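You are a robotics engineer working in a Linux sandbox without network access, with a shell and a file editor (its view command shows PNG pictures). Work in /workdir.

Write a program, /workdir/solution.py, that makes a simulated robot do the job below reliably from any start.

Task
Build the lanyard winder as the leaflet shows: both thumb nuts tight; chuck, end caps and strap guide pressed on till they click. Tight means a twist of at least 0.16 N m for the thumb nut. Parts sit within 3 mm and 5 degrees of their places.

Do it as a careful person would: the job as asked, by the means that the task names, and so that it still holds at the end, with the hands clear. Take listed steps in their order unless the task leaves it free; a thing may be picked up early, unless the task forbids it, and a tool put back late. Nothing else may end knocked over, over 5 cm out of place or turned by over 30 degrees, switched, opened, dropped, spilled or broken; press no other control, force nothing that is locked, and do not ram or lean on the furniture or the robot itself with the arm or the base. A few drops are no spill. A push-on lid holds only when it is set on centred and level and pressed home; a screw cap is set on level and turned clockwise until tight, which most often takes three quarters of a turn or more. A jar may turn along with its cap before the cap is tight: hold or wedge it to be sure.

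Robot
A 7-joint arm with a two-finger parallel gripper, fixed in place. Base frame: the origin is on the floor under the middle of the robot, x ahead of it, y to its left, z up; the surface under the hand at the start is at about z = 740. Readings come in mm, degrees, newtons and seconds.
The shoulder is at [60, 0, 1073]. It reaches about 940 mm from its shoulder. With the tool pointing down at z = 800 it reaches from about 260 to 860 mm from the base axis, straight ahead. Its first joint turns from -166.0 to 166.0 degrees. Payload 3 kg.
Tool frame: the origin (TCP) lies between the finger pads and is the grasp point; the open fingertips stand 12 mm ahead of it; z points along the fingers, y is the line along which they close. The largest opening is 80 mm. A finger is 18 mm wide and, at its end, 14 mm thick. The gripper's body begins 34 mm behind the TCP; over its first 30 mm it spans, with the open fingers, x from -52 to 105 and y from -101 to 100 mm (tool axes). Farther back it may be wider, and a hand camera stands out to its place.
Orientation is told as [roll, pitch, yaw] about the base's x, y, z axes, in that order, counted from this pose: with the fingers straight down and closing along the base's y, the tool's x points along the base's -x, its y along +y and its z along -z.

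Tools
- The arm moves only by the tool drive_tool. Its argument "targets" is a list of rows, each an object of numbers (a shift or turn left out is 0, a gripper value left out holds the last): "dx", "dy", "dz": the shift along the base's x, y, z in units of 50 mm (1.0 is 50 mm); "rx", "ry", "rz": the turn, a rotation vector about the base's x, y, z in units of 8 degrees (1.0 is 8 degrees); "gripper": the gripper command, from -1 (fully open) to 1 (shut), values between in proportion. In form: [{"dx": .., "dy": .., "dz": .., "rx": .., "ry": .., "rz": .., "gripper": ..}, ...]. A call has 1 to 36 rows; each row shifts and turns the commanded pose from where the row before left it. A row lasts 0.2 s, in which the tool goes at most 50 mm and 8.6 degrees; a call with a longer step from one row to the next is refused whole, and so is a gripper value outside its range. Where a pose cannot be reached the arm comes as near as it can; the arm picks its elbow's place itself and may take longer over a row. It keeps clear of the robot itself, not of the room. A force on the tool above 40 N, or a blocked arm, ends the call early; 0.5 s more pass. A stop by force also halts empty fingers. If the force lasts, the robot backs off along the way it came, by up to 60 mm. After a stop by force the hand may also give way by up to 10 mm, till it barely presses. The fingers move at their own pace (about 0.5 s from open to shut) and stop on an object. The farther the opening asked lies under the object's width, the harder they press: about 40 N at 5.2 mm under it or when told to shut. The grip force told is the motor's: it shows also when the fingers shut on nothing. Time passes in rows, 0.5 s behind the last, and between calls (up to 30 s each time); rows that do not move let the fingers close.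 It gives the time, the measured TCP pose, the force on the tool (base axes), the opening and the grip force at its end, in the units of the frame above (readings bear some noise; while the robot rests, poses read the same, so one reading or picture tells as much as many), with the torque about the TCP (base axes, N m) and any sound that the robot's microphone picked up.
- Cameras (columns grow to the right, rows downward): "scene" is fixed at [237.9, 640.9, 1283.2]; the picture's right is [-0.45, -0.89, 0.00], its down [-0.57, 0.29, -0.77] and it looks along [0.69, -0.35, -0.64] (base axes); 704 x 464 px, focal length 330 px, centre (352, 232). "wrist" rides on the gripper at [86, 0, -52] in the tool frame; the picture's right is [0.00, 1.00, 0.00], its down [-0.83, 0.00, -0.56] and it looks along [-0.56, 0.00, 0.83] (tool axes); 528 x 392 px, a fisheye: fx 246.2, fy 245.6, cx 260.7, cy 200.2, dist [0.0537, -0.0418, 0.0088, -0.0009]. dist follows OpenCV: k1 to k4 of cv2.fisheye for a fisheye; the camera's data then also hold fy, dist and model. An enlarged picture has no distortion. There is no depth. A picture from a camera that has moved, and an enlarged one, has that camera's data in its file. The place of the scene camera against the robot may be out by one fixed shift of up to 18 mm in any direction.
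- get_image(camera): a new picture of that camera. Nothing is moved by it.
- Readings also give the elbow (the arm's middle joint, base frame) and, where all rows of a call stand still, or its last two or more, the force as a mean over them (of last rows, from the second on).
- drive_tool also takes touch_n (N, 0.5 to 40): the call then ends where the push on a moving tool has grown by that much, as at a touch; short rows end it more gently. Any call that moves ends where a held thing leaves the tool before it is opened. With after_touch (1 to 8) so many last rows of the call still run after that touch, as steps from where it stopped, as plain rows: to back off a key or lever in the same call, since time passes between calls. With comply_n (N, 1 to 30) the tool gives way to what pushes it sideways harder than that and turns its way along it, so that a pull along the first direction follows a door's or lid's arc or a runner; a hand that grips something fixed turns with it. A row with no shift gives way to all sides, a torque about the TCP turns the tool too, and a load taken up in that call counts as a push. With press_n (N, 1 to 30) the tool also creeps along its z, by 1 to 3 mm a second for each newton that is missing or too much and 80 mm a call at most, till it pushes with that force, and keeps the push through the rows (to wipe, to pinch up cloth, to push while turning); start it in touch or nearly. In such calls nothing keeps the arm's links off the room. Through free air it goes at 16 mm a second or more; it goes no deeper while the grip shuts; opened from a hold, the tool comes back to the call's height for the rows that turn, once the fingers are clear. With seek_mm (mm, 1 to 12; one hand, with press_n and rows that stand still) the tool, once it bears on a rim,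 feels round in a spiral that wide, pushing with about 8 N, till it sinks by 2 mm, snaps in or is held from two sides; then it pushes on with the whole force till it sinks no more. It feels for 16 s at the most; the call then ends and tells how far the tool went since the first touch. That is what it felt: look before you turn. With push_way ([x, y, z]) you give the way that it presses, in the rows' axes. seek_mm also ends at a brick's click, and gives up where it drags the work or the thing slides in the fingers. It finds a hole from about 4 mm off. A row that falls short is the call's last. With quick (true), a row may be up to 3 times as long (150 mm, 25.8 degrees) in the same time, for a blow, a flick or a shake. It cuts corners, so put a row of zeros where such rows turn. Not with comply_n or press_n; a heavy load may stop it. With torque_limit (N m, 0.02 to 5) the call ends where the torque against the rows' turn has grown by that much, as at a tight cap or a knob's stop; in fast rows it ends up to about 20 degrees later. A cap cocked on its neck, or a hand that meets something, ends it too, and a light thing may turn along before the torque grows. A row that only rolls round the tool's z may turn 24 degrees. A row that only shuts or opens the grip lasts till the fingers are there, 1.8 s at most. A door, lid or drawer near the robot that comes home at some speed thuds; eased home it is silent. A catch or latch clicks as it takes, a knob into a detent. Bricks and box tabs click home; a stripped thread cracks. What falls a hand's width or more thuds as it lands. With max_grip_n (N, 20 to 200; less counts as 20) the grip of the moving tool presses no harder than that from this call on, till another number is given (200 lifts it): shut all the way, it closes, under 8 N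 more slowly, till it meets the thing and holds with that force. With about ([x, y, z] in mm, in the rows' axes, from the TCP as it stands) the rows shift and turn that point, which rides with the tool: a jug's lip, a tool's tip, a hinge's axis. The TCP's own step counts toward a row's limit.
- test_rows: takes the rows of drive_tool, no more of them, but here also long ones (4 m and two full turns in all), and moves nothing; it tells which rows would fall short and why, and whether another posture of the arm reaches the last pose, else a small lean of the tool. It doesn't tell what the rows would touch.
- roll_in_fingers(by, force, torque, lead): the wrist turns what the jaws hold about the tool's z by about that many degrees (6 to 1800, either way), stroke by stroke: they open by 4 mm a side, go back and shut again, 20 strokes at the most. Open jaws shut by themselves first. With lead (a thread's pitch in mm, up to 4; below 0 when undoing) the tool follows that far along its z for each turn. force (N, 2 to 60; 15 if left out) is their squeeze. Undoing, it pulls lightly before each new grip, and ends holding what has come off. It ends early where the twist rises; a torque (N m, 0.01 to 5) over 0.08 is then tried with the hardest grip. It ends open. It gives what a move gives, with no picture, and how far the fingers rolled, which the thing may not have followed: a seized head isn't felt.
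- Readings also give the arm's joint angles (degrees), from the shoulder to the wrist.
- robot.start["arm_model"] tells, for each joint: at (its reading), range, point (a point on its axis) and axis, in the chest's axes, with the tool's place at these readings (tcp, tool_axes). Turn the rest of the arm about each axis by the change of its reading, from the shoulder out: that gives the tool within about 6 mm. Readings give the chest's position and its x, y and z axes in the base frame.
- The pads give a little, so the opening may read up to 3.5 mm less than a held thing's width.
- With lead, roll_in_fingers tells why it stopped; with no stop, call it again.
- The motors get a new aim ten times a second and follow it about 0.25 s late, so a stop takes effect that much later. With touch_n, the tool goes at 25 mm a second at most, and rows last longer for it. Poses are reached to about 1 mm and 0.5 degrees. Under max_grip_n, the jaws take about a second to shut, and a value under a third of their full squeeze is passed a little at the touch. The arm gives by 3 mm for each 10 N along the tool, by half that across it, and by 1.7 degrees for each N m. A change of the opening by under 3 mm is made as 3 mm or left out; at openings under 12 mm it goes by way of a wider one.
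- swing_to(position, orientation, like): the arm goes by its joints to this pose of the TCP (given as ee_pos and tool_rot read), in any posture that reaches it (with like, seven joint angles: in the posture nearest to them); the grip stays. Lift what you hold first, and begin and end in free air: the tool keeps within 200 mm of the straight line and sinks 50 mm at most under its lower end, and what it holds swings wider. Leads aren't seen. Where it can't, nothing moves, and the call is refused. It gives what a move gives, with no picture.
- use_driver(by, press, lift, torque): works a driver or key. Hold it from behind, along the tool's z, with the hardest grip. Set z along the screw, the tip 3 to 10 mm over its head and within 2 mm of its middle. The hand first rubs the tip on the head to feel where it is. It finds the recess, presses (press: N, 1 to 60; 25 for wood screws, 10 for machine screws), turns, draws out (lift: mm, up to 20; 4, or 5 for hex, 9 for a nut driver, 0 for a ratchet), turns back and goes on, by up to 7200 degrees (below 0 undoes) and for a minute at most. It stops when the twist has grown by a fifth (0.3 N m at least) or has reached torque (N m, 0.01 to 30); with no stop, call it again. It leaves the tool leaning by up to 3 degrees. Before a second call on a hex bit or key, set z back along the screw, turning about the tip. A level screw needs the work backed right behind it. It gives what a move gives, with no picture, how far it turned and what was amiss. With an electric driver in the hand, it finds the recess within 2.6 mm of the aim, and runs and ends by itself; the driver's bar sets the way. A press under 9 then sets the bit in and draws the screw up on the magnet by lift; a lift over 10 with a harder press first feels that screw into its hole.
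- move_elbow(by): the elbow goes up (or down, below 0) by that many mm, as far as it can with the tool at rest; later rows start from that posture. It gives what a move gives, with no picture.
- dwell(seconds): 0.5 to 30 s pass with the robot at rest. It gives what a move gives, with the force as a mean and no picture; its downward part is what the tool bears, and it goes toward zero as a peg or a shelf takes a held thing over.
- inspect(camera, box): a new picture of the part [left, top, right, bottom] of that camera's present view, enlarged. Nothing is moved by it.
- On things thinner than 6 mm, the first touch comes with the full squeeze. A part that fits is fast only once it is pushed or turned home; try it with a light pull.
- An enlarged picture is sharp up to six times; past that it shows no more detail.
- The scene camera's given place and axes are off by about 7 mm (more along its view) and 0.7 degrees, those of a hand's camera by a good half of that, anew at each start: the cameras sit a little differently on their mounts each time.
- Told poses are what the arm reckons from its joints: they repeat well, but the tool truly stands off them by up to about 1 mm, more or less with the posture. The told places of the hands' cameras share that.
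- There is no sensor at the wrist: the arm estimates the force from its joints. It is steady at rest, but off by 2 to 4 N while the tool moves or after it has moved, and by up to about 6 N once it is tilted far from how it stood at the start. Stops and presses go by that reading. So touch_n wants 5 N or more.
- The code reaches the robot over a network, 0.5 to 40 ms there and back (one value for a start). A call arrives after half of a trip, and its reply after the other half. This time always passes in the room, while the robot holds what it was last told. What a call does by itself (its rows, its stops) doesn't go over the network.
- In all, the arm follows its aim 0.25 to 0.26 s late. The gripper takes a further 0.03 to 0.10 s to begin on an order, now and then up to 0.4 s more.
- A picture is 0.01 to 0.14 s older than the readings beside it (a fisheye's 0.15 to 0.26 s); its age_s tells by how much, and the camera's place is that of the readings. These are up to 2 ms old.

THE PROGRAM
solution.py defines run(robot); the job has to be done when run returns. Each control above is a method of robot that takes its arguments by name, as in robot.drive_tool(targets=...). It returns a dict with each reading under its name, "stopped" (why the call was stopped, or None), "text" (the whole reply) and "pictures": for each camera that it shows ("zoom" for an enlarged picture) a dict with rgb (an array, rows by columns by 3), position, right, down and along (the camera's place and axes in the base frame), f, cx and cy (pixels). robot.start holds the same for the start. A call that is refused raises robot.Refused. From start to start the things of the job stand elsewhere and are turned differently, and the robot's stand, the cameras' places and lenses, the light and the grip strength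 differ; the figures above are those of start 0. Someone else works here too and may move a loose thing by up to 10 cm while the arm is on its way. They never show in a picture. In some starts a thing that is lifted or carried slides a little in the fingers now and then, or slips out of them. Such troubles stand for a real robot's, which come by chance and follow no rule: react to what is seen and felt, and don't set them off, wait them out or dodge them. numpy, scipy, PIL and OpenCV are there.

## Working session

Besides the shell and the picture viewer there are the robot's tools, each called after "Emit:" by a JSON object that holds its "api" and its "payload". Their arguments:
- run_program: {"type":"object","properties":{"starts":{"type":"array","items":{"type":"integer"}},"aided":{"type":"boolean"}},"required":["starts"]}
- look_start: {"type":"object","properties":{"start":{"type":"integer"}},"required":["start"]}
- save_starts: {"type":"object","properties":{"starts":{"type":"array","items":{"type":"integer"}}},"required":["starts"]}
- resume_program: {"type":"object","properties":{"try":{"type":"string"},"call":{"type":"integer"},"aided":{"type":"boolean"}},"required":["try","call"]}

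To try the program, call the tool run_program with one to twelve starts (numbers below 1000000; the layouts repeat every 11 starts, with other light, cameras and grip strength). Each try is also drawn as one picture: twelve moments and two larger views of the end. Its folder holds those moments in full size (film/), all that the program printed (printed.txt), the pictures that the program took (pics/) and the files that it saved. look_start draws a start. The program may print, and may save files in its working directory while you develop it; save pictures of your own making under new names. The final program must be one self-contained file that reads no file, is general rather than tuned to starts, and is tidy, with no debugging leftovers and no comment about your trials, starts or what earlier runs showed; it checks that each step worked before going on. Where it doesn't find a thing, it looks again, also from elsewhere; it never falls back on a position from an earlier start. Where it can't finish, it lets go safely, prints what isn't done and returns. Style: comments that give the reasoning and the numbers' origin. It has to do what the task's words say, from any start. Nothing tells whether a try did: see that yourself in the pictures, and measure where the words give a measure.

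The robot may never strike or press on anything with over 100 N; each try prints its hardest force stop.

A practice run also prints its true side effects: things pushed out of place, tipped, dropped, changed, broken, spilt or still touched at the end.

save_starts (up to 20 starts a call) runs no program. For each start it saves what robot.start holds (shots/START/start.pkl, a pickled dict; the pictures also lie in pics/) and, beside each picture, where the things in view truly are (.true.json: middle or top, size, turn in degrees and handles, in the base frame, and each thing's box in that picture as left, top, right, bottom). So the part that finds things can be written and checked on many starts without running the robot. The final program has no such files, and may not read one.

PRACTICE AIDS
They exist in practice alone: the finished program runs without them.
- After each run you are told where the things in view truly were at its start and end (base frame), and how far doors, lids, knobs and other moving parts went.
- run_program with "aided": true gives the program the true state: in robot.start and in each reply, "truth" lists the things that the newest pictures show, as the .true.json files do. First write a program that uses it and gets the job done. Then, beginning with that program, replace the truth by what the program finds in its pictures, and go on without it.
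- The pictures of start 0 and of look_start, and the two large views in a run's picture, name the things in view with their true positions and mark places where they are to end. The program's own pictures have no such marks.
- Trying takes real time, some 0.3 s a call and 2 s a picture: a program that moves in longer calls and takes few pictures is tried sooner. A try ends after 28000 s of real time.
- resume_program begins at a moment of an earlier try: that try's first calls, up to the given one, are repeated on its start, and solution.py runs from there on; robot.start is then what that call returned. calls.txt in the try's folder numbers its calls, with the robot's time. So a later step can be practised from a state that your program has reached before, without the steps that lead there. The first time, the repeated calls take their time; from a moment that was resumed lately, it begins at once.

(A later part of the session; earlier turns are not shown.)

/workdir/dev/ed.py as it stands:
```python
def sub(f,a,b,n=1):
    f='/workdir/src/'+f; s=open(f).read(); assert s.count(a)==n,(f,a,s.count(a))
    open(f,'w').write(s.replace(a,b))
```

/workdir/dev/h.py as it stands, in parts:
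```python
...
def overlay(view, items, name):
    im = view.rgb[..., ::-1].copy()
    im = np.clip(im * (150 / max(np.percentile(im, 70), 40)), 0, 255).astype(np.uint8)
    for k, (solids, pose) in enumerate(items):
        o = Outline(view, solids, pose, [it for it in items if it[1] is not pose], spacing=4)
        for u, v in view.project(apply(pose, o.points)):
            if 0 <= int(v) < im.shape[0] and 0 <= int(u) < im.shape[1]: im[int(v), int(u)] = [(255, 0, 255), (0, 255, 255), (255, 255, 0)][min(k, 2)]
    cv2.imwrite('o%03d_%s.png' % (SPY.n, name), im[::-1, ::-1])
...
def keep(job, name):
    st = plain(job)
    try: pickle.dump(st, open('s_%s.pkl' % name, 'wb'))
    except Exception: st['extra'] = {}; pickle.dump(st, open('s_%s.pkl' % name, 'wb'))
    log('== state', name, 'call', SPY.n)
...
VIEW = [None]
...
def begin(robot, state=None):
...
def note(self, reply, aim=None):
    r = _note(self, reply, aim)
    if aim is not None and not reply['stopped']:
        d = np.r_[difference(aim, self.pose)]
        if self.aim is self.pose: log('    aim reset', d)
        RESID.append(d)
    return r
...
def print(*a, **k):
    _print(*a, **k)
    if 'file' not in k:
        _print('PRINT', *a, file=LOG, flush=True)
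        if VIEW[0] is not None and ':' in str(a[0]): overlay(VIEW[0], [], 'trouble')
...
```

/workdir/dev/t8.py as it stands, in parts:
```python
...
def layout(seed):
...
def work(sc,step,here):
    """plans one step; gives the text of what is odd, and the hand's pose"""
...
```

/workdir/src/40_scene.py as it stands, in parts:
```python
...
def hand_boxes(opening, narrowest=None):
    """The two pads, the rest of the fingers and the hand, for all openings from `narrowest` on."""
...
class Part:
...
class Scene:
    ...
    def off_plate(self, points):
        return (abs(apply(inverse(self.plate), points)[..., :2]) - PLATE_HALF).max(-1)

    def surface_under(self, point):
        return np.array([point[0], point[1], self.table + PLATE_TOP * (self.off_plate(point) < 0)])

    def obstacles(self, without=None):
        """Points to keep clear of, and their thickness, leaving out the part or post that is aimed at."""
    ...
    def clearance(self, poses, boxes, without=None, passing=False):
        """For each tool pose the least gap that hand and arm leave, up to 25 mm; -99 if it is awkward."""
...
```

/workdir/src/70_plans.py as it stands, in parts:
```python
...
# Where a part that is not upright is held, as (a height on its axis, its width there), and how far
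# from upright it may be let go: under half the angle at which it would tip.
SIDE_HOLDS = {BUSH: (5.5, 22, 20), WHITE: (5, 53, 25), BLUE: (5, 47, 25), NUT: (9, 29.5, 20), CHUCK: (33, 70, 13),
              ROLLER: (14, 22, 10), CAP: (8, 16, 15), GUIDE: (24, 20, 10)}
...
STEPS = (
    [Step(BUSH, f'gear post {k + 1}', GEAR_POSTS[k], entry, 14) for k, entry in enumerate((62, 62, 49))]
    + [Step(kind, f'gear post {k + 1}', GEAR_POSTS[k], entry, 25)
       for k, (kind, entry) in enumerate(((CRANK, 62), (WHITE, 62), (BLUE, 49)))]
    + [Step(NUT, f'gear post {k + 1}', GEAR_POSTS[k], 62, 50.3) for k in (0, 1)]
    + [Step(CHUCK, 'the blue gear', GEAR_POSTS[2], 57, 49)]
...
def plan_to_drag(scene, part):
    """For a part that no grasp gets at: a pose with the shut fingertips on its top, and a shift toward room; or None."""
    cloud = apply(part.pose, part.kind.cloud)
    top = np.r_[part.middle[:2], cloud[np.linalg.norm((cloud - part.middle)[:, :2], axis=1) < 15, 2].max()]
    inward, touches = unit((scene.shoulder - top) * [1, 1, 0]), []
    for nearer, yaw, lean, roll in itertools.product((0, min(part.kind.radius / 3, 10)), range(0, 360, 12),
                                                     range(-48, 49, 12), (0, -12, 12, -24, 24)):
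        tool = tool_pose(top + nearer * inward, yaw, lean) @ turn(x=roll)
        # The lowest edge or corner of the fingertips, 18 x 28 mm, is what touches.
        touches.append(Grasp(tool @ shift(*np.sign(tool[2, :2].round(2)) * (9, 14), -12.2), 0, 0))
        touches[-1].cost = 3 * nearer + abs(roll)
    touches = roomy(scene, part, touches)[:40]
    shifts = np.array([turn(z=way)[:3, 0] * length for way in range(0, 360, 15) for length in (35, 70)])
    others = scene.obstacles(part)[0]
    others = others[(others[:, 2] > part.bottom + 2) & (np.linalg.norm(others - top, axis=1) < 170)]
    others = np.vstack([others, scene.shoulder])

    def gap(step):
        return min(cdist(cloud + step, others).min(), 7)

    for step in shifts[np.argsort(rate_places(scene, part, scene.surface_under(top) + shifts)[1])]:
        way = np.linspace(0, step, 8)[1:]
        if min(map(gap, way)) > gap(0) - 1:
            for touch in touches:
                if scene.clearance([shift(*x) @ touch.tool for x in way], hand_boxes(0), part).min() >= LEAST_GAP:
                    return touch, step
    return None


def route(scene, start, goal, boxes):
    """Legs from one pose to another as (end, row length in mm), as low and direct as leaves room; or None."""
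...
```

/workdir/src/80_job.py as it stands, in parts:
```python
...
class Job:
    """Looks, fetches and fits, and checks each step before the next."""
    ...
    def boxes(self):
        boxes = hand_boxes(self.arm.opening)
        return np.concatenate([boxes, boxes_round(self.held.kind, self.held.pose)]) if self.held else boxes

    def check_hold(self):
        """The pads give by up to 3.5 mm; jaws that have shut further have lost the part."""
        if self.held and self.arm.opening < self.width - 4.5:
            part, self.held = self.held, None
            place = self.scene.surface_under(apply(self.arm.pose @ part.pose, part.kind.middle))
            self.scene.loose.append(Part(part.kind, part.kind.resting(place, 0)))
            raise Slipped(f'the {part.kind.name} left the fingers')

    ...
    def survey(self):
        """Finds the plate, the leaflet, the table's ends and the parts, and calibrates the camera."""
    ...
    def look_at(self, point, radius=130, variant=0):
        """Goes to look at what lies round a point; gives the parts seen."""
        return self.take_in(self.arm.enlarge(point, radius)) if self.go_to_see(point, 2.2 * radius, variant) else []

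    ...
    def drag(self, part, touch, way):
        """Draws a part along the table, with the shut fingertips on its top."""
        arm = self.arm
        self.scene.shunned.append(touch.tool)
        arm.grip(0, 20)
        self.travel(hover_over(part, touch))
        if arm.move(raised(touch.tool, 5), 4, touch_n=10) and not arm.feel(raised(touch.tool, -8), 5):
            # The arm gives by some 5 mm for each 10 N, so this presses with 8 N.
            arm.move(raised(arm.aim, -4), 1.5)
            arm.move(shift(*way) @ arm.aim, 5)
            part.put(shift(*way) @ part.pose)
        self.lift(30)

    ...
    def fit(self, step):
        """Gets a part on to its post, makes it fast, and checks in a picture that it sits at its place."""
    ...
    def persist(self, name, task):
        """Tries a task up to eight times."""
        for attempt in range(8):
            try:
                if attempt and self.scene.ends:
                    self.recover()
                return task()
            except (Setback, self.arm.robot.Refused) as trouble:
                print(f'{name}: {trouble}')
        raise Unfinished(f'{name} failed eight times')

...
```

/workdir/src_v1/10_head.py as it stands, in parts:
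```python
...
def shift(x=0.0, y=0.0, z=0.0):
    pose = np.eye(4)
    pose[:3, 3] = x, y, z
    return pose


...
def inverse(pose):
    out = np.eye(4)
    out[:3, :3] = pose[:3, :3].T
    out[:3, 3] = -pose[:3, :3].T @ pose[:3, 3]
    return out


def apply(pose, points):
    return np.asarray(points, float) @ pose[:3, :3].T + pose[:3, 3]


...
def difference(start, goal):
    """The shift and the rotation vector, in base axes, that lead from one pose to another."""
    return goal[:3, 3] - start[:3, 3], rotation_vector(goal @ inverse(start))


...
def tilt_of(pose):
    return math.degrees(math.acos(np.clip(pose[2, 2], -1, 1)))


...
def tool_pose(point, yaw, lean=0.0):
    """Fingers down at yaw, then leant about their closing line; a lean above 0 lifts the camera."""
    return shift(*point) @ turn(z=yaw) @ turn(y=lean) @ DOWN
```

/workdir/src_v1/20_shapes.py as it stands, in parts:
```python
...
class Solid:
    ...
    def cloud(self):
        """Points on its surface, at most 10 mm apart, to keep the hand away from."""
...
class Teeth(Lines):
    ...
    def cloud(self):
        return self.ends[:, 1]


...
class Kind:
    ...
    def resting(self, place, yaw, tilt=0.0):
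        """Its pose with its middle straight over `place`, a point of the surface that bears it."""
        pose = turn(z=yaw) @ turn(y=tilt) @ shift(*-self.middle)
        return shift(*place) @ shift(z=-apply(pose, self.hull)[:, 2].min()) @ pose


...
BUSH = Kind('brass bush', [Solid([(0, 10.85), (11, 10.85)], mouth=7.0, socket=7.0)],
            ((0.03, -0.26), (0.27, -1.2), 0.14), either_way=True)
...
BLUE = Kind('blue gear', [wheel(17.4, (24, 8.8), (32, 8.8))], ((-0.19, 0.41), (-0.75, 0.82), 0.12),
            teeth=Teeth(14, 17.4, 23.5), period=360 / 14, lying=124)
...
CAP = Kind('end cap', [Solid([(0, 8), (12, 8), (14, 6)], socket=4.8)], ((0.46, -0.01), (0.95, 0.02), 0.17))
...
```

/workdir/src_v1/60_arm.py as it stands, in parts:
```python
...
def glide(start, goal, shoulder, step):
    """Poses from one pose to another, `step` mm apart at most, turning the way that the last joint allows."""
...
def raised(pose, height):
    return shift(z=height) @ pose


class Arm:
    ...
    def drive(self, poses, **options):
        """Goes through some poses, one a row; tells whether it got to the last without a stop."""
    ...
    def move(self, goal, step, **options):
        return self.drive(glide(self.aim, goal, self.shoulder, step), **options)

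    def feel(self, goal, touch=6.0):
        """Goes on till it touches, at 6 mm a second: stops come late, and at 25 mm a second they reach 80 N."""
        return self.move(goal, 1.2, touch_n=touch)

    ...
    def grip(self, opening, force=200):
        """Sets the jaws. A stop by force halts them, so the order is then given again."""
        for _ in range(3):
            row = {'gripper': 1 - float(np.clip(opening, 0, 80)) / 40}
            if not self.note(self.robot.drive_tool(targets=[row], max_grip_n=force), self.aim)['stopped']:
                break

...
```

```bash
cd /workdir && grep -n -B7 -A3 -E 'passed its limit' runs/025_start21/log.txt | cut -c1-250; grep -n -B14 'DRAG chuck' runs/025_start21/log.txt | cut -c1-220;  grep -n -B14 'DRAG end cap' runs/025_start21/log.txt | cut -c1-220; ls runs/025_start21/*dragged*
```

```text
181-  #142 d {1 max_grip_n: 20} t220 P722.4 -216.0 946.9 R0.3 10.0 -17.9 F0.2 0.8 1.7 T0.01 0.01 -0.02 w0.0/5   @j [-5, 41, -19, 76, 13, 74, -7]
182-  #143 d {4} t222 P761.5 -228.8 835.6 R-0.2 0.1 -0.2 F-0.1 -0.1 1.2 T0.02 0.02 0.0 w0.0/5   @j [-7, 51, -15, 77, 15, 53, -25]
183-  #144 d {2} t223 P761.1 -228.2 797.8 R-0.2 0.0 -0.3 F-0.1 -0.1 1.5 T0.18 0.01 -0.15 w0.0/5   @j [-7, 55, -14, 76, 15, 50, -25]
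184-  #145 d {3 touch_n: 10} t224 P761.0 -228.4 786.4 R0.2 0.0 0.1 F0.3 -0.3 1.0 T0.07 0.04 -0.08 w0.0/6   @j [-8, 56, -14, 76, 15, 50, -26]
185-  #146 d {11 touch_n: 5} t226 P761.8 -228.5 781.1 R0.2 -0.1 0.1 F1.8 0.2 2.1 T0.09 0.1 -0.08 w0.0/6 STOP stopped in row 8: the force on the tool changed by as much as was asked; the commanded pose now lies on the row's line, as far along as the t
186-  #147 d {3} t227 P762.3 -228.9 780.7 R0.1 -0.4 0.1 F2.2 1.2 6.0 T0.09 0.05 -0.02 w0.0/5   @j [-8, 57, -14, 75, 15, 49, -26]
187-    aim reset [ 0.5 -0.4  3.6 -0.1 -0.3 -0. ]
188:  #148 d {7} t228 P763.9 -231.5 777.9 R0.2 -0.1 0.1 F1.1 1.8 0.0 T-0.02 0.14 -0.03 w0.0/0 STOP stops so far: 1, the hardest at 40 N | stopped in row 3: the force on the tool passed its limit at 40 N (the readings are from after the stop); the com
189-  #149 d {5} t229 P764.0 -231.1 807.8 R0.2 -0.2 0.1 F1.0 -0.6 0.3 T0.24 0.06 -0.01 w0.0/0  stops so far: 1, the hardest at 40 N @j [-8, 55, -14, 75, 15, 52, -26]
190-  #150 dwell {seconds: 0.5} t230 P764.1 -231.0 807.7 R0.2 -0.2 0.1 F0.9 -0.7 0.2 T0.27 0.05 0.01 w0.0/0  stops so far: 1, the hardest at 40 N @j [-8, 55, -14, 75, 15, 52, -26]
191-  #151 inspect
183-  #144 d {2} t223 P761.1 -228.2 797.8 R-0.2 0.0 -0.3 F-0.1 -0.1 1.5 T0.18 0.01 -0.15 w0.0/5   @j [-7, 55, -14, 76, 15, 50, -25]
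184-  #145 d {3 touch_n: 10} t224 P761.0 -228.4 786.4 R0.2 0.0 0.1 F0.3 -0.3 1.0 T0.07 0.04 -0.08 w0.0/6   @j [-8, 56, -14, 76, 15, 50, -26]
185-  #146 d {11 touch_n: 5} t226 P761.8 -228.5 781.1 R0.2 -0.1 0.1 F1.8 0.2 2.1 T0.09 0.1 -0.08 w0.0/6 STOP stopped in row 8: the force on the tool changed by as much as was asked; the commanded pose now lies on the row
186-  #147 d {3} t227 P762.3 -228.9 780.7 R0.1 -0.4 0.1 F2.2 1.2 6.0 T0.09 0.05 -0.02 w0.0/5   @j [-8, 57, -14, 75, 15, 49, -26]
187-    aim reset [ 0.5 -0.4  3.6 -0.1 -0.3 -0. ]
188-  #148 d {7} t228 P763.9 -231.5 777.9 R0.2 -0.1 0.1 F1.1 1.8 0.0 T-0.02 0.14 -0.03 w0.0/0 STOP stops so far: 1, the hardest at 40 N | stopped in row 3: the force on the tool passed its limit at 40 N (the readings are
189-  #149 d {5} t229 P764.0 -231.1 807.8 R0.2 -0.2 0.1 F1.0 -0.6 0.3 T0.24 0.06 -0.01 w0.0/0  stops so far: 1, the hardest at 40 N @j [-8, 55, -14, 75, 15, 52, -26]
190-  #150 dwell {seconds: 0.5} t230 P764.1 -231.0 807.7 R0.2 -0.2 0.1 F0.9 -0.7 0.2 T0.27 0.05 0.01 w0.0/0  stops so far: 1, the hardest at 40 N @j [-8, 55, -14, 75, 15, 52, -26]
191-  #151 inspect
192-  #152 d {1} t231 P764.2 -230.9 834.9 R0.2 -0.1 0.1 F0.6 -0.9 -0.4 T0.29 0.08 0.05 w0.0/0  stops so far: 1, the hardest at 40 N @j [-8, 52, -14, 76, 14, 54, -25]
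193-  #153 d {4} t232 P746.1 -239.2 946.3 R0.0 10.1 -19.3 F0.5 -0.5 -0.7 T0.3 0.25 0.02 w0.0/0  stops so far: 1, the hardest at 40 N @j [-8, 49, -18, 64, 14, 80, -6]
194-  #154 dwell {seconds: 0.5} t234 P746.5 -239.4 946.8 R0.1 10.0 -19.2 F0.9 -0.3 -0.3 T0.18 0.27 -0.02 w0.0/0  stops so far: 1, the hardest at 40 N @j [-8, 49, -18, 63, 14, 80, -6]
195-  #155 inspect
196-take_in [('chuck', [752.0, -229.0, 753.0], 108, np.float64(1.27)), ('roller', [722.0, -124.0, 755.0], 0, np.float64(1.19))]
197:PRINT DRAG chuck r 737 tilt 0 asked [ 24.75 -24.75   0.  ] got [-8.65 -0.46 -0.05] tilt 108
116-  #92 d {3 touch_n: 10} t142 P486.3 -20.6 774.0 R-0.1 12.1 -0.1 F0.2 0.0 0.9 T0.2 -0.03 0.11 w0.0/5   @j [24, 24, -24, 141, 18, 31, -16]
117-  #93 d {11 touch_n: 5} t144 P486.9 -20.5 768.0 R-0.1 12.1 -0.1 F0.1 0.6 0.1 T0.08 0.01 0.11 w0.0/6 STOP stopped in row 8: the force on the tool changed by as much as was asked; the commanded pose now lies on the row
118-  #94 d {3} t145 P487.0 -20.5 768.0 R-0.1 11.8 -0.1 F-3.8 -0.8 17.3 T0.04 0.01 0.1 w0.0/5   @j [23, 25, -23, 141, 19, 30, -16]
119-    aim reset [ 0.1  0.   4.  -0.  -0.3  0. ]
120-  #95 d {15} t149 P418.6 -38.7 763.7 R0.1 12.0 0.0 F2.4 0.5 -0.2 T0.22 0.36 0.06 w0.0/5   @j [22, 19, -23, 153, 20, 23, -20]
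121-    aim reset [-0.79 -0.08 -4.3   0.2   0.2   0.06]
122-  #96 d {5} t150 P418.5 -38.6 793.7 R0.1 12.0 0.0 F0.9 0.2 0.5 T0.12 0.11 0.05 w0.0/4   @j [26, 13, -28, 154, 13, 27, -15]
123-  #97 dwell {seconds: 0.5} t151 P418.6 -38.8 793.6 R0.1 12.0 0.0 F0.9 0.0 0.5 T0.14 0.1 0.05 w0.0/5   @j [25, 13, -28, 154, 13, 27, -15]
124-  #98 inspect
125-  #99 d {1} t152 P418.4 -38.8 835.5 R0.0 11.9 0.0 F0.4 0.6 -1.4 T0.13 0.07 -0.01 w0.0/5   @j [28, 4, -33, 155, 2, 33, -7]
126-  #100 d {3} t153 P384.6 -34.3 941.3 R-0.2 9.7 -5.8 F-0.9 1.6 0.6 T0.02 -0.04 0.06 w0.0/5   @j [23, -24, -31, 160, -16, 52, 12]
127-  #101 dwell {seconds: 0.5} t154 P384.4 -34.3 941.4 R-0.2 9.9 -5.8 F-0.9 1.5 0.7 T-0.02 -0.03 0.11 w0.0/5   @j [23, -24, -31, 160, -16, 52, 12]
128-  #102 inspect
129-take_in [('end cap', [471.0, -26.0, 748.0], 0, np.float64(1.35)), ('thumb nut', [512.0, 60.0, 748.0], 0, np.float64(1.31)), ('end cap', [473.0, -138.0, 748.0], 0, np.float64(1.3))]
130:PRINT DRAG end cap r 433 tilt 12 asked [-67.61 -18.12   0.  ] got [-22.22  -5.94   0.  ] tilt 0
runs/025_start21/o047_dragged.png
runs/025_start21/o064_dragged.png
runs/025_start21/o081_dragged.png
runs/025_start21/o098_dragged.png
runs/025_start21/o117_dragged.png
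runs/025_start21/o134_dragged.png
runs/025_start21/o151_dragged.png
runs/025_start21/o168_dragged.png
```

```bash
cd /workdir && python - <<'E'
exec(open('dev/ed.py').read())
f='80_job.py'
sub(f,'''        if arm.move(raised(touch.tool, 5), 4, touch_n=10) and not arm.feel(raised(touch.tool, -8), 5):
            # The arm gives by some 5 mm for each 10 N, so this presses with 8 N.
            arm.move(raised(arm.aim, -4), 1.5)
            arm.move(shift(*way) @ arm.aim, 5)
''','''        if not arm.feel(raised(touch.tool, -10), 5):
            # The arm gives by 2 to 5 mm for each 10 N, so this presses with 6 to 13 N.
            arm.move(raised(arm.aim, -3), 1.5)
            arm.move(shift(*way) @ arm.aim, 2.5, touch_n=20)
''')
f='70_plans.py'
sub(f,'''    top = np.r_[part.middle[:2], cloud[np.linalg.norm((cloud - part.middle)[:, :2], axis=1) < 15, 2].max()]
''','''    top = part.middle.copy() if part.upright else apply(part.pose, (0, 0, SIDE_HOLDS[part.kind][0]))
    top[2] = cloud[np.linalg.norm((cloud - top)[:, :2], axis=1) < 15, 2].max()
''')
E
cat > dev/t10.py <<'E'
exec(open('dev/t8.py').read().split("if __name__")[0])
# dropped parts: any attitude, anywhere near the plate or on it
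for seed in eval(sys.argv[1]):
    sc,rng=layout(seed); i=int(rng.integers(16)); step=STEPS[i]; k=step.kind
    for s in STEPS[:i]:
        sc.loose.remove(next(p for p in sc.loose if p.kind is s.kind)); sc.mounted.append(Part(s.kind,sc.plate@shift(*s.post,s.foot)))
    mine=[p for p in sc.loose if p.kind is k]; part=mine[0]; start=apply(inverse(sc.plate),part.middle)[:2]
    for p in mine: sc.loose.remove(p)
    others=np.vstack([sc.obstacles()[0]]+[apply(p.pose,p.kind.cloud) for p in mine[1:]]); others=others[abs(others[:,2]-sc.table-14)>0.01]
    for _ in range(500):
        uv=step.post+(start-step.post)*rng.uniform(0,1)**1.5+rng.normal(0,25,2); pt=apply(sc.plate,(*uv,0))
        part=Part(k,k.resting(sc.surface_under(pt),rng.uniform(0,360),rng.choice(k.tilts)),1.2); c=apply(part.pose,k.cloud); off=sc.off_plate(c)
        if (off.min()>0 or sc.off_plate(pt)<-k.radius*.6) and cdist(c[:,:2],others[:,:2]).min()>2: break
    sc.loose+=[part]+[Part(CAP if k is not CAP else BUSH,p.pose) for p in mine[1:]]
    t=time.time(); head='%d %s uv%s t%d %s'%(seed,k.name,uv.round(),tilt_of(part.pose),'PLATE' if sc.off_plate(pt)<0 else '')
    txt,_=work(sc,step,tool_pose(pt+(0,0,250),0) if sc.clearance([tool_pose(pt+(0,0,250),0)],hand_boxes(40))[0]>15 else tool_pose((420,0,1100),0))
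    print(head,':' if txt else '',txt,'%.0fs'%(time.time()-t),flush=True)
E
export OMP_NUM_THREADS=1; (timeout 500 python dev/t10.py "range(0,300,2)" > v/t8_0.txt 2>&1 & timeout 500 python dev/t10.py "range(1,300,2)" > v/t8_1.txt 2>&1; wait); cat v/t8_*.txt | wc -l;  cat v/t8_*.txt | grep -c PLATE; cat v/t8_*.txt | grep ':' | cut -c1-200
```

```text
114
6
10 white gear uv[-207.  -89.] t134  :  21s drag(r568 t0 c4 [-49. -50.] 2s) 22s drag(r559 t0 c4 [-30. -18.] 2s) 22s drag(r566 t0 c4 [-25. -25.] 2s) 22s drag(r567 t0 c4 [-17. -30.] 2s) 22s drag(r561 t0 
30 end cap uv[135.  17.] t90 PLATE :  FAIL [135.  17.  22.] r=646 t90 2s
48 blue gear uv[-236.    0.] t124  :  24s drag(r633 t0 c2 [-61. -35.] 2s) 23s drag(r634 t0 c2 [-18. -68.] 2s) 23s drag(r591 t0 c3 [ 18. -30.] 2s) 23s drag(r556 t0 c4 [-25. -25.] 2s) 23s drag(r554 t0 c
52 brass bush uv[ -9. -31.] t90 PLATE :  drag(r623 t0 c3 [ -0. -70.] 3s) 4s
76 chuck uv[193.  64.] t180  :  drag(r630 t0 c3 [ 61. -35.] 3s) 4s
5 thumb nut uv[218. -11.] t90  :  drag(r552 t12 c15 [ 18. -68.] 3s) 3s
23 roller uv[136. -90.] t90  :  drag(r477 t24 c16 [ 50. -49.] 2s) 3s
27 roller uv[153. -87.] t90  :  drag(r474 t12 c13 [ 50. -49.] 2s) 3s
43 white gear uv[-212.  -29.] t134  :  22s drag(r622 t0 c3 [-49. -50.] 2s) 22s drag(r609 t0 c3 [-35. -61.] 2s) 22s drag(r585 t0 c3 [  9. -34.] 2s) 22s drag(r555 t0 c4 [-25. -25.] 2s) 23s drag(r556 t0 
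71 end cap uv[ -17. -114.] t90  :  drag(r480 t0 c7 [-61. -35.] 3s) 4s
97 end cap uv[158. -77.] t90  :  drag(r542 t38 c30 [ 61. -35.] 2s) 3s
111 blue gear uv[-376. -160.] t124  :  24s drag(r711 t0 c0 [ 61. -35.] 1s) 24s drag(r641 t0 c2 [ 61. -35.] 2s) 24s drag(r571 t0 c3 [  0. -35.] 2s) 24s drag(r552 t0 c4 [-17. -30.] 2s) 24s drag(r551 t0 
```

```bash
cd /workdir && python - <<'E'
exec(open('dev/ed.py').read())
sub('70_plans.py','WHITE: (5, 53, 25), BLUE: (5, 47, 25)','WHITE: (5, 53, 45), BLUE: (5, 47, 40)')
sub('70_plans.py','under half the angle at which it would tip.','under two thirds of the angle at which it would tip.')
s=open('dev/t10.py').read().replace("others=others[abs(others[:,2]-sc.table-14)>0.01]","others=others[abs(others[:,2]-sc.table-14)>0.5]")
open('dev/t10.py','w').write(s)
E
cat > dev/inj.py <<'E'
# drops every part once near the plate; nuts are not tightened
import random
RNG = random.Random(); ARMED = [False]; ZONE = 30
_travel = Job.travel
def travel(self, goal):
    if not (self.held and ARMED[0] and self.scene.off_plate(goal[:3, 3]) < 0): return _travel(self, goal)
    ARMED[0] = False; arm = self.arm
    poses, at = [], arm.aim
    for end, step in route(self.scene, arm.pose, goal, self.boxes()):
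        poses += glide(at, end, arm.shoulder, step); at = end
    near = [k for k, p in enumerate(poses) if self.scene.off_plate(p[:3, 3]) < ZONE and k > 1]
    k = RNG.choice(near); poses += [goal] * 3
    first = max(k - 6, 0)
    if first: arm.drive(poses[:first])
    batch = poses[first:k + 2]
    rows = [dict(zip(('dx', 'dy', 'dz', 'rx', 'ry', 'rz'), map(float, np.r_[difference(*pair)] / [50, 50, 50, 8, 8, 8]))) for pair in zip([arm.aim] + batch, batch)]
    rows[-3]['gripper'] = 1 - min(self.width + 5, 80) / 40
    arm.note(arm.robot.drive_tool(targets=rows), batch[-1]); arm.grip(0)
    print('INJECT', self.held.kind.name, apply(inverse(self.scene.plate) @ poses[k] @ self.held.pose, (0, 0, 0)).round(), 'row %d of %d' % (k, len(poses) - 3))
    keep(self, 'drop%d' % len(self.scene.mounted))
    self.check_hold()
Job.travel = travel
def tighten(self, step, pose, above):
    arm = self.arm
    step.foot += above; step.rise -= above
    return True
Job.tighten = tighten
def steps(job, first=0, last=16):
    for i, step in list(enumerate(STEPS))[first:last]:
        ARMED[0] = True; t = job.arm.reply['clock']
        try:
            job.persist(step.name, lambda: job.fit(step)); print('OK', step.name, '%.0f s' % (job.arm.reply['clock'] - t))
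        except Exception as e:
            print('FAILED', step.name, e if isinstance(e, Unfinished) else traceback.format_exc())
            job.look_at(apply(job.scene.plate, (*step.post, 20)), 150); overlay(VIEW[0], [], 'FAILED')
            job.scene.mounted.append(Part(step.kind, job.scene.plate @ shift(*step.post, step.foot)))
_persist = Job.persist
def run(robot):
    job = begin(robot); RNG.seed(int(abs(robot.start['ee_pos'][0]) * 10))
    job.survey()
    steps(job)
E
sed -i 's/for attempt in range(8):/for attempt in range(TRIES):/; s/"""Tries a task up to eight times."""/"""Tries a task again and again, with a fresh look in between."""/; s/failed eight times/failed {TRIES} times/' src/80_job.py
sed -i 's/^# -* the job$/&\n\nTRIES = 8/' src/80_job.py; head -8 src/80_job.py; echo "TRIES = 3" >> dev/inj.py
export OMP_NUM_THREADS=1; (timeout 300 python dev/t10.py "range(0,300,2)" > v/t8_0.txt 2>&1 & timeout 300 python dev/t10.py "range(1,300,2)" > v/t8_1.txt 2>&1; wait); cat v/t8_*.txt | wc -l;  cat v/t8_*.txt | grep -c PLATE; cat v/t8_*.txt | grep ':' | cut -c1-160; ./build.sh dev/h.py dev/inj.py
```

```text
# ---------------------------------------------------------------- the job

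TRIES = 8


class Job:
    """Looks, fetches and fits, and checks each step before the next."""

294
91
10 white gear uv[-207.  -89.] t134  :  22s drag(r568 t0 c4 [-49. -50.] 2s) 23s drag(r559 t0 c4 [-30. -18.] 2s) 52s
24 thumb nut uv[76. -3.] t180 PLATE :  FAIL [76. -3. 21.] r=626 t180 4s
30 end cap uv[135.  17.] t90 PLATE :  FAIL [135.  17.  22.] r=646 t90 2s
44 end cap uv[131.  20.] t90 PLATE :  FAIL [131.  20.  22.] r=592 t90 2s
52 brass bush uv[ -9. -31.] t90 PLATE :  drag(r623 t0 c3 [ -0. -70.] 3s) 4s
60 roller uv[150.   3.] t0 PLATE :  drag(r564 t38 c44 [ 61. -35.] 2s) 5s
66 thumb nut uv[ -3. -39.] t180 PLATE :  drag(r521 t12 c17 [-18. -68.] 3s) 6s
76 chuck uv[193.  64.] t180  :  drag(r630 t0 c3 [ 61. -35.] 3s) 4s
82 end cap uv[183.  -3.] t0  :  drag(r558 t36 c33 [ 68. -18.] 2s) 5s
90 roller uv[73. -4.] t90 PLATE :  FAIL [73. -4. 27.] r=625 t90 3s
96 end cap uv[127.   5.] t180 PLATE :  FAIL [127.   5.  21.] r=634 t180 5s
104 roller uv[87.  4.] t90 PLATE :  FAIL [87.  4. 27.] r=569 t90 3s
106 roller uv[107.  -9.] t0 PLATE :  FAIL [107.  -9.  28.] r=560 t0 6s
132 end cap uv[185. -21.] t180  :  drag(r567 t36 c31 [ 61. -35.] 2s) 5s
140 end cap uv[ 87. -54.] t0 PLATE :  drag(r579 t33 c64 [-18. -68.] 2s) 7s
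146 brass bush uv[17. 22.] t90 PLATE :  drag(r651 t12 c30 [ 0. 70.] 2s) 3s
150 strap guide uv[141.  55.] t90 PLATE :  drag(r619 t24 c26 [35. 61.] 2s) 3s
158 thumb nut uv[-40. -43.] t180 PLATE :  drag(r527 t12 c12 [  0. -70.] 3s) 7s
172 roller uv[125.   0.] t0 PLATE :  FAIL [125.   0.  28.] r=566 t0 6s
176 chuck uv[  86. -103.] t0  :  drag(r463 t12 c7 [ 35. -61.] 2s) 2s
184 thumb nut uv[ 11. -36.] t90 PLATE :  drag(r612 t12 c12 [-18. -68.] 3s) 4s
186 roller uv[118.   7.] t0 PLATE :  FAIL [118.   7.  28.] r=568 t0 5s
188 roller uv[196.  12.] t90  :  drag(r572 t0 c7 [ 68. -18.] 2s) 4s
216 roller uv[95.  3.] t0 PLATE :  FAIL [95.  3. 28.] r=574 t0 5s
226 thumb nut uv[ 79. -82.] t180  :  drag(r481 t27 c41 [ 18. -68.] 2s) 5s
232 roller uv[104. -79.] t0  :  drag(r493 t42 c44 [ 18. -68.] 2s) 5s
234 end cap uv[163.   2.] t0 PLATE :  drag(r636 t49 c34 [ 61. -35.] 2s) 6s
254 brass bush uv[-14.  12.] t90 PLATE :  drag(r615 t12 c35 [ 35. -61.] 2s) drag(r546 t0 c5 [-35. -61.] 2s) 6s
264 brass bush uv[-248.    1.] t90  :  drag(r618 t12 c4 [-49. -49.] 3s) 3s
11 roller uv[73. 19.] t90 PLATE :  FAIL [73. 19. 27.] r=582 t90 3s
23 roller uv[136. -90.] t90  :  drag(r477 t24 c16 [ 50. -49.] 2s) 3s
27 roller uv[153. -87.] t90  :  drag(r474 t12 c13 [ 50. -49.] 2s) 3s
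33 roller uv[24. 82.] t90  :  drag(r642 t12 c7 [-68.  18.] 3s) 4s
51 chuck uv[90.  8.] t180 PLATE :  drag(r580 t49 c46 [-49.  50.] 2s) drag(r640 t12 c4 [-49.  50.] 3s) drag(r701 t0 c0 [35. -0.] 3s) drag(r691 t0 c1 [-35.   0.] 
57 end cap uv[103. -48.] t180 PLATE :  FAIL [103. -48.  21.] r=580 t180 4s
61 thumb nut uv[ 55. -40.] t90 PLATE :  drag(r520 t48 c33 [-35. -61.] 2s) 3s
67 roller uv[62. 42.] t0 PLATE :  drag(r620 t27 c36 [18. 68.] 3s) 7s
69 end cap uv[122.  -1.] t90 PLATE :  FAIL [122.  -1.  22.] r=628 t90 2s
71 end cap uv[ -17. -114.] t90  :  drag(r480 t0 c7 [-61. -35.] 3s) 4s
89 brass bush uv[30. -3.] t90 PLATE :  drag(r586 t12 c19 [-35. -61.] 2s) 3s
97 end cap uv[158. -77.] t90  :  drag(r542 t38 c30 [ 61. -35.] 2s) 3s
129 brass bush uv[39.  3.] t90 PLATE :  drag(r644 t24 c16 [-35. -61.] 2s) 3s
133 end cap uv[73. 14.] t180 PLATE :  FAIL [73. 14. 21.] r=591 t180 5s
139 chuck uv[66.  3.] t0 PLATE :  drag(r581 t36 c24 [-35. -61.] 2s) 3s
141 roller uv[53. 28.] t90 PLATE :  drag(r638 t12 c35 [-0. 70.] 2s) 4s
147 roller uv[65. 11.] t90 PLATE :  FAIL [65. 11. 27.] r=571 t90 3s
221 thumb nut uv[163.  -5.] t90 PLATE :  drag(r558 t0 c27 [ 61. -35.] 2s) 3s
227 brass bush uv[ 92. -77.] t0  :  drag(r497 t38 c41 [ 18. -68.] 1s) 4s
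229 end cap uv[165.  10.] t0 PLATE :  drag(r629 t49 c46 [ 50. -49.] 2s) 6s
243 end cap uv[160. -11.] t90 PLATE :  drag(r551 t48 c19 [ 68. -18.] 2s) 4s
257 thumb nut uv[ -2. -36.] t90 PLATE :  drag(r527 t12 c12 [-18. -68.] 3s) 5s
259 roller uv[201. -22.] t90  :  drag(r570 t0 c5 [ 61. -35.] 2s) 4s
273 end cap uv[ 37. -29.] t180 PLATE :  FAIL [ 37. -29.  21.] r=581 t180 5s
293 end cap uv[84. 11.] t90 PLATE :  FAIL [84. 11. 22.] r=584 t90 3s
299 thumb nut uv[ 17. -37.] t90 PLATE :  drag(r599 t24 c15 [-18. -68.] 3s) 4s
2087 solution.py
```

Emit:
{"api": "run_program", "payload": {"starts": [20]}}

```text
start 20: the program ran to its end; ended at 2827 s after 2098 calls; force stops 1, the hardest at 41 N; side effects: none; picture: runs/026_start20/film.png
truly, at the start (base frame, mm): brass bush middle [501.0, 84.0, 745.0], turned 145.0 degrees; brass bush middle [699.0, 534.0, 745.0], turned -112.0 degrees; brass bush middle [644.0, 344.0, 745.0], turned -160.0 degrees; crank wheel middle [488.0, 281.0, 765.0], turned -159.0 degrees; white gear middle [851.0, 361.0, 752.0], turned -88.0 degrees; blue gear middle [720.0, 320.0, 756.0], turned -7.0 degrees; guide roller middle [842.0, -310.0, 754.0], turned -86.0 degrees; guide roller middle [665.0, -221.0, 754.0], turned -87.0 degrees; guide roller middle [556.0, -222.0, 754.0], turned 25.0 degrees; thumb nut middle [781.0, 81.0, 747.0], turned -152.0 degrees; thumb nut middle [728.0, -279.0, 747.0], turned 78.0 degrees; card chuck middle [585.0, -438.0, 752.0], turned -58.0 degrees; end cap middle [508.0, 21.0, 747.0], turned 112.0 degrees; end cap middle [515.0, -154.0, 747.0], turned -93.0 degrees; end cap middle [668.0, -363.0, 747.0], turned 113.0 degrees; strap guide middle [649.0, -275.0, 750.0], turned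 31.0 degrees
truly, at the end (base frame, mm): brass bush middle [670.0, 46.0, 759.0], turned 162.0 degrees; brass bush middle [670.0, 170.0, 759.0], turned -169.0 degrees; crank wheel middle [553.0, 242.0, 772.0], turned -133.0 degrees; white gear middle [670.0, 91.0, 777.0], turned -144.0 degrees; blue gear middle [691.0, 127.0, 782.0], turned -73.0 degrees; guide roller middle [496.0, -326.0, 754.0], turned 101.0 degrees; guide roller middle [992.0, -318.0, 754.0], turned -34.0 degrees; guide roller middle [640.0, -17.0, 826.0], turned 66.0 degrees; thumb nut middle [743.0, 118.0, 755.0], turned -128.0 degrees; thumb nut middle [670.0, 170.0, 805.0], turned 127.0 degrees; card chuck middle [673.0, 46.0, 800.0], turned 90.0 degrees; end cap middle [622.0, -31.0, 761.0], turned -166.0 degrees; end cap middle [640.0, -17.0, 848.0], turned -64.0 degrees; end cap middle [698.0, -41.0, 848.0], turned -144.0 degrees; strap guide middle [698.0, -93.0, 821.0], turned -90.0 degrees; winder base middle [670.0, 60.0, 795.0], turned -90.0 degrees
el on gear post 1 crank wheel on gear post 1 failed 3 times
INJECT white gear [-178.  -93.   73.] row 5 of 12
white gear on gear post 2: the white gear left the fingers
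OK white gear on gear post 2 141 s
INJECT blue gear [-25.   7. 106.] row 13 of 18
blue gear on gear post 3: the blue gear left the fingers
blue gear on gear post 3: no blue gear can be found or reached
blue gear on gear post 3: no blue gear can be found or reached
FAILED blue gear on gear post 3 blue gear on gear post 3 failed 3 times
INJECT thumb nut [-92.  22.  78.] row 4 of 7
thumb nut on gear post 1: the thumb nut left the fingers
OK thumb nut on gear post 1 112 s
thumb nut on gear post 2: no thumb nut can be found or reached
thumb nut on gear post 2: no thumb nut can be found or reached
thumb nut on gear post 2: no thumb nut can be found or reached
FAILED thumb nut on gear post 2 thumb nut on gear post 2 failed 3 times
INJECT chuck [14. -0. 71.] row 11 of 12
chuck on the blue gear: the chuck left the fingers
OK chuck on the blue gear 324 s
INJECT roller [164. -19. 178.] row 4 of 13
roller on roller post 1: the roller left the fingers
OK roller on roller post 1 78 s
INJECT roller [101.  28. 124.] row 13 of 14
roller on roller post 2: the roller left the fingers
roller on roller post 2: the jaws did not close on the roller
roller on roller post 2: the jaws did not close on the roller
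FAILED roller on roller post 2 roller on roller post 2 failed 3 times
roller on roller post 3: the jaws did not close on the roller
roller on roller post 3: the jaws did not close on the roller
roller on roller post 3: the jaws did not close on the roller
FAILED roller on roller post 3 roller on roller post 3 failed 3 times
INJECT end cap [ 65. -34. 124.] row 5 of 7
end cap on roller post 1: the end cap left the fingers
end cap on roller post 1: the end cap is not on its post
OK end cap on roller post 1 177 s
INJECT end cap [182.  20. 113.] row 9 of 13
end cap on roller post 2: the end cap left the fingers
end cap on roller post 2: the end cap is no longer where it was seen
OK end cap on roller post 2 180 s
end cap on roller post 3: no end cap can be found or reached
end cap on roller post 3: no end cap can be found or reached
end cap on roller post 3: no end cap can be found or reached
FAILED end cap on roller post 3 end cap on roller post 3 failed 3 times
INJECT strap guide [174.  11.  81.] row 9 of 11
strap guide on the square post: the strap guide left the fingers
OK strap guide on the square post 126 s
```

```bash
cd /workdir && cat runs/026_start20/printed.txt | head -24; W=200 ./lg 026_start20 | grep -v '^  #' | grep -v -E 'take_in \[\]|^== state|aim reset' | sed -n 6,75p; ls runs/026_start20/film runs/026_start20/*FAILED*
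```

```text
brass bush on gear post 1: the brass bush is no longer where it was seen
INJECT brass bush [-110.   -0.   79.] row 4 of 6
brass bush on gear post 1: the brass bush left the fingers
OK brass bush on gear post 1 96 s
INJECT brass bush [-30. -34.  79.] row 5 of 8
brass bush on gear post 2: the brass bush left the fingers
OK brass bush on gear post 2 75 s
INJECT brass bush [-121.  -86.   79.] row 13 of 21
brass bush on gear post 3: the brass bush left the fingers
OK brass bush on gear post 3 116 s
INJECT crank wheel [-160.  -81.   74.] row 5 of 10
crank wheel on gear post 1: the crank wheel left the fingers
crank wheel on gear post 1: the crank wheel is no longer where it was seen
crank wheel on gear post 1: the crank wheel is no longer where it was seen
FAILED crank wheel on gear post 1 crank wheel on gear post 1 failed 3 times
INJECT white gear [-178.  -93.   73.] row 5 of 12
white gear on gear post 2: the white gear left the fingers
OK white gear on gear post 2 141 s
INJECT blue gear [-25.   7. 106.] row 13 of 18
blue gear on gear post 3: the blue gear left the fingers
blue gear on gear post 3: no blue gear can be found or reached
blue gear on gear post 3: no blue gear can be found or reached
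FAILED blue gear on gear post 3 blue gear on gear post 3 failed 3 times
INJECT thumb nut [-92.  22.  78.] row 4 of 7
take_in [('brass bush', [645.0, 344.0, 746.0], 0, (1.34)), ('brass bush', [700.0, 534.0, 746.0], 0, (1.34)), ('white gear', [851.0, 361.0, 753.0], 0, (1.2)), ('blue gear', [720.0, 320.0, 757.0], 0, (0
survey [669.95  59.51 740.53] [array([614.51,   6.04,  -0.84]), array([-615.49,    5.99,   -0.23])] 16
===== brass bush on gear post 1 real 38 cpu 11
take_in [('brass bush', [644.0, 344.0, 746.0], 0, (1.34)), ('blue gear', [720.0, 320.0, 757.0], 0, (1.05))]
pick brass bush [644.24 344.25 746.04] lean 0 cost 9 
PRINT brass bush on gear post 1: the brass bush is no longer where it was seen
take_in [('brass bush', [687.0, 271.0, 746.0], 0, (1.38)), ('blue gear', [720.0, 320.0, 757.0], 0, (0.99))]
===== brass bush on gear post 1 real 50 cpu 14
take_in [('brass bush', [687.0, 271.0, 746.0], 0, (1.4)), ('blue gear', [720.0, 320.0, 757.0], 0, (1.11))]
pick brass bush [687.01 271.11 746.01] lean 0 cost 11 
picked True [686.95 270.63 745.99]
PRINT INJECT brass bush [-110.   -0.   79.] row 4 of 6
PRINT brass bush on gear post 1: the brass bush left the fingers
winder_in 0.73 [-0.18  0.47 -0.06]
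take_in [('thumb nut', [782.0, 80.0, 748.0], 0, (1.3)), ('brass bush', [682.0, 225.0, 760.0], 0, (1.21)), ('blue gear', [720.0, 320.0, 757.0], 0, (1.09))]
===== brass bush on gear post 1 real 72 cpu 18
winder_in 0.86 [ 0.32 -0.06  0.06]
see_mounted uvz [-110.07    0.05   39.16] tilt 0.0 yaw 0.0 above 25.10 agree 0.05
winder_in 0.79 [ 0.01  0.35 -0.02]
see_mounted uvz [-110.39    0.45   39.31] tilt 0.0 yaw 0.0 above 25.33 agree 0.07
winder_in 0.88 [ 0.13  0.14 -0.14]
see_mounted uvz [-110.21    0.2    39.3 ] tilt 0.0 yaw 0.0 above 25.44 agree 0.05
take_in [('brass bush', [681.0, 225.0, 760.0], 0, (1.24)), ('blue gear', [720.0, 320.0, 757.0], 0, (1.08))]
pick brass bush [681.44 225.29 760.02] lean 0 cost 29 
picked True [681.09 225.13 760.17]
see_held 0.922856108094814 shift [-0.18 -0.17  0.05] turn [0.01 0.32 0.  ]
winder_in 0.92 [ 0.61 -0.16 -0.13]
lined up brass bush on gear post 1 uvz [-109.79   -0.16   13.87] tilt 0.0 yaw 90.0 home z 770.3
winder_in 0.85 [0.15 0.12 0.21]
see_mounted uvz [-110.21    0.19   14.21] tilt 0.0 yaw 0.0 above 0.01 agree 0.94
PRINT OK brass bush on gear post 1 96 s
===== brass bush on gear post 2 real 112 cpu 21
take_in [('brass bush', [501.0, 84.0, 746.0], 0, (1.38)), ('end cap', [508.0, 21.0, 748.0], 0, (1.31))]
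pick brass bush [500.97  83.99 746.03] lean 5 cost 15 
picked True [500.8   83.76 746.27]
PRINT INJECT brass bush [-30. -34.  79.] row 5 of 8
PRINT brass bush on gear post 2: the brass bush left the fingers
winder_in 0.72 [-0.29  0.56 -0.04]
take_in [('brass bush', [573.0, 95.0, 746.0], 0, (1.37)), ('thumb nut', [781.0, 81.0, 748.0], 0, (1.32))]
===== brass bush on gear post 2 real 128 cpu 23
winder_in 0.89 [0.24 0.13 0.1 ]
see_mounted uvz [-31.68   0.04  26.72] tilt 0.0 yaw -0.0 above 12.63 agree 0.05
winder_in 0.89 [0.38 0.22 0.  ]
see_mounted uvz [-31.49   0.19  39.25] tilt 0.0 yaw -0.2 above 25.25 agree 0.06
winder_in 0.86 [ 0.31  0.01 -0.22]
see_mounted uvz [-31.37   0.08  39.  ] tilt 0.0 yaw -0.0 above 25.22 agree 0.06
take_in [('end cap', [508.0, 21.0, 748.0], 0, (1.39)), ('brass bush', [573.0, 95.0, 746.0], 0, (1.37))]
pick brass bush [573.17  94.89 746.05] lean 10 cost 13 
picked True [572.8   94.72 746.28]
see_held 0.8393541514799019 shift [ 0.01 -0.21  0.12] turn [0.03 0.46 0.01]
winder_in 0.82 [0.17 0.2  0.18]
lined up brass bush on gear post 2 uvz [-31.63   0.2   14.18] tilt 0.0 yaw 119.9 home z 771.2
winder_in 0.87 [ 0.12  0.09 -0.43]
see_mounted uvz [-31.72   0.14  14.02] tilt 0.0 yaw -0.0 above 0.46 agree 0.92
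PRINT OK brass bush on gear post 2 75 s
===== brass bush on gear post 3 real 169 cpu 25
take_in [('brass bush', [700.0, 534.0, 746.0], 0, (1.38))]
pick brass bush [699.99 533.63 746.01] lean 15 cost 9 drop
picked True [699.83 533.32 745.79]
see_held 0.8089705464474932 shift [ 0.06 -0.21 -0.09] turn [-0.04  0.21  0.01]
take_in [('brass bush', [411.0, 449.0, 746.0], 0, (1.31))]
pick brass bush [410.52 449.11 746.03] lean 0 cost 14 
picked True [410.39 448.96 746.02]
PRINT INJECT brass bush [-121.  -86.   79.] row 13 of 21
PRINT brass bush on gear post 3: the brass bush left the fingers
take_in [('brass bush', [545.0, 208.0, 746.0], 0, (1.38)), ('end cap', [508.0, 21.0, 748.0], 0, (1.37)), ('thumb nut', [781.0, 81.0, 748.0], 0, (1.24)), ('blue gear', [720.0, 321.0, 757.0], 0, (1.11))
===== brass bush on gear post 3 real 219 cpu 30
winder_in 0.88 [ 0.17  0.   -0.08]
see_mounted uvz [14.05 -0.01 25.8 ] tilt 0.0 yaw -0.1 above 11.89 agree 0.04
winder_in 0.86 [ 0.12  0.13 -0.09]
runs/026_start20/o1343_FAILED.png
runs/026_start20/o1546_FAILED.png
runs/026_start20/o2008_FAILED.png
runs/026_start20/o322_FAILED.png
runs/026_start20/o584_FAILED.png
runs/026_start20/o872_FAILED.png

runs/026_start20/film:
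00_0s.png
01_76s.png
02_155s.png
03_242s.png
04_472s.png
05_725s.png
06_994s.png
07_1355s.png
08_1854s.png
09_2169s.png
10_2532s.png
11_2827s.png
```

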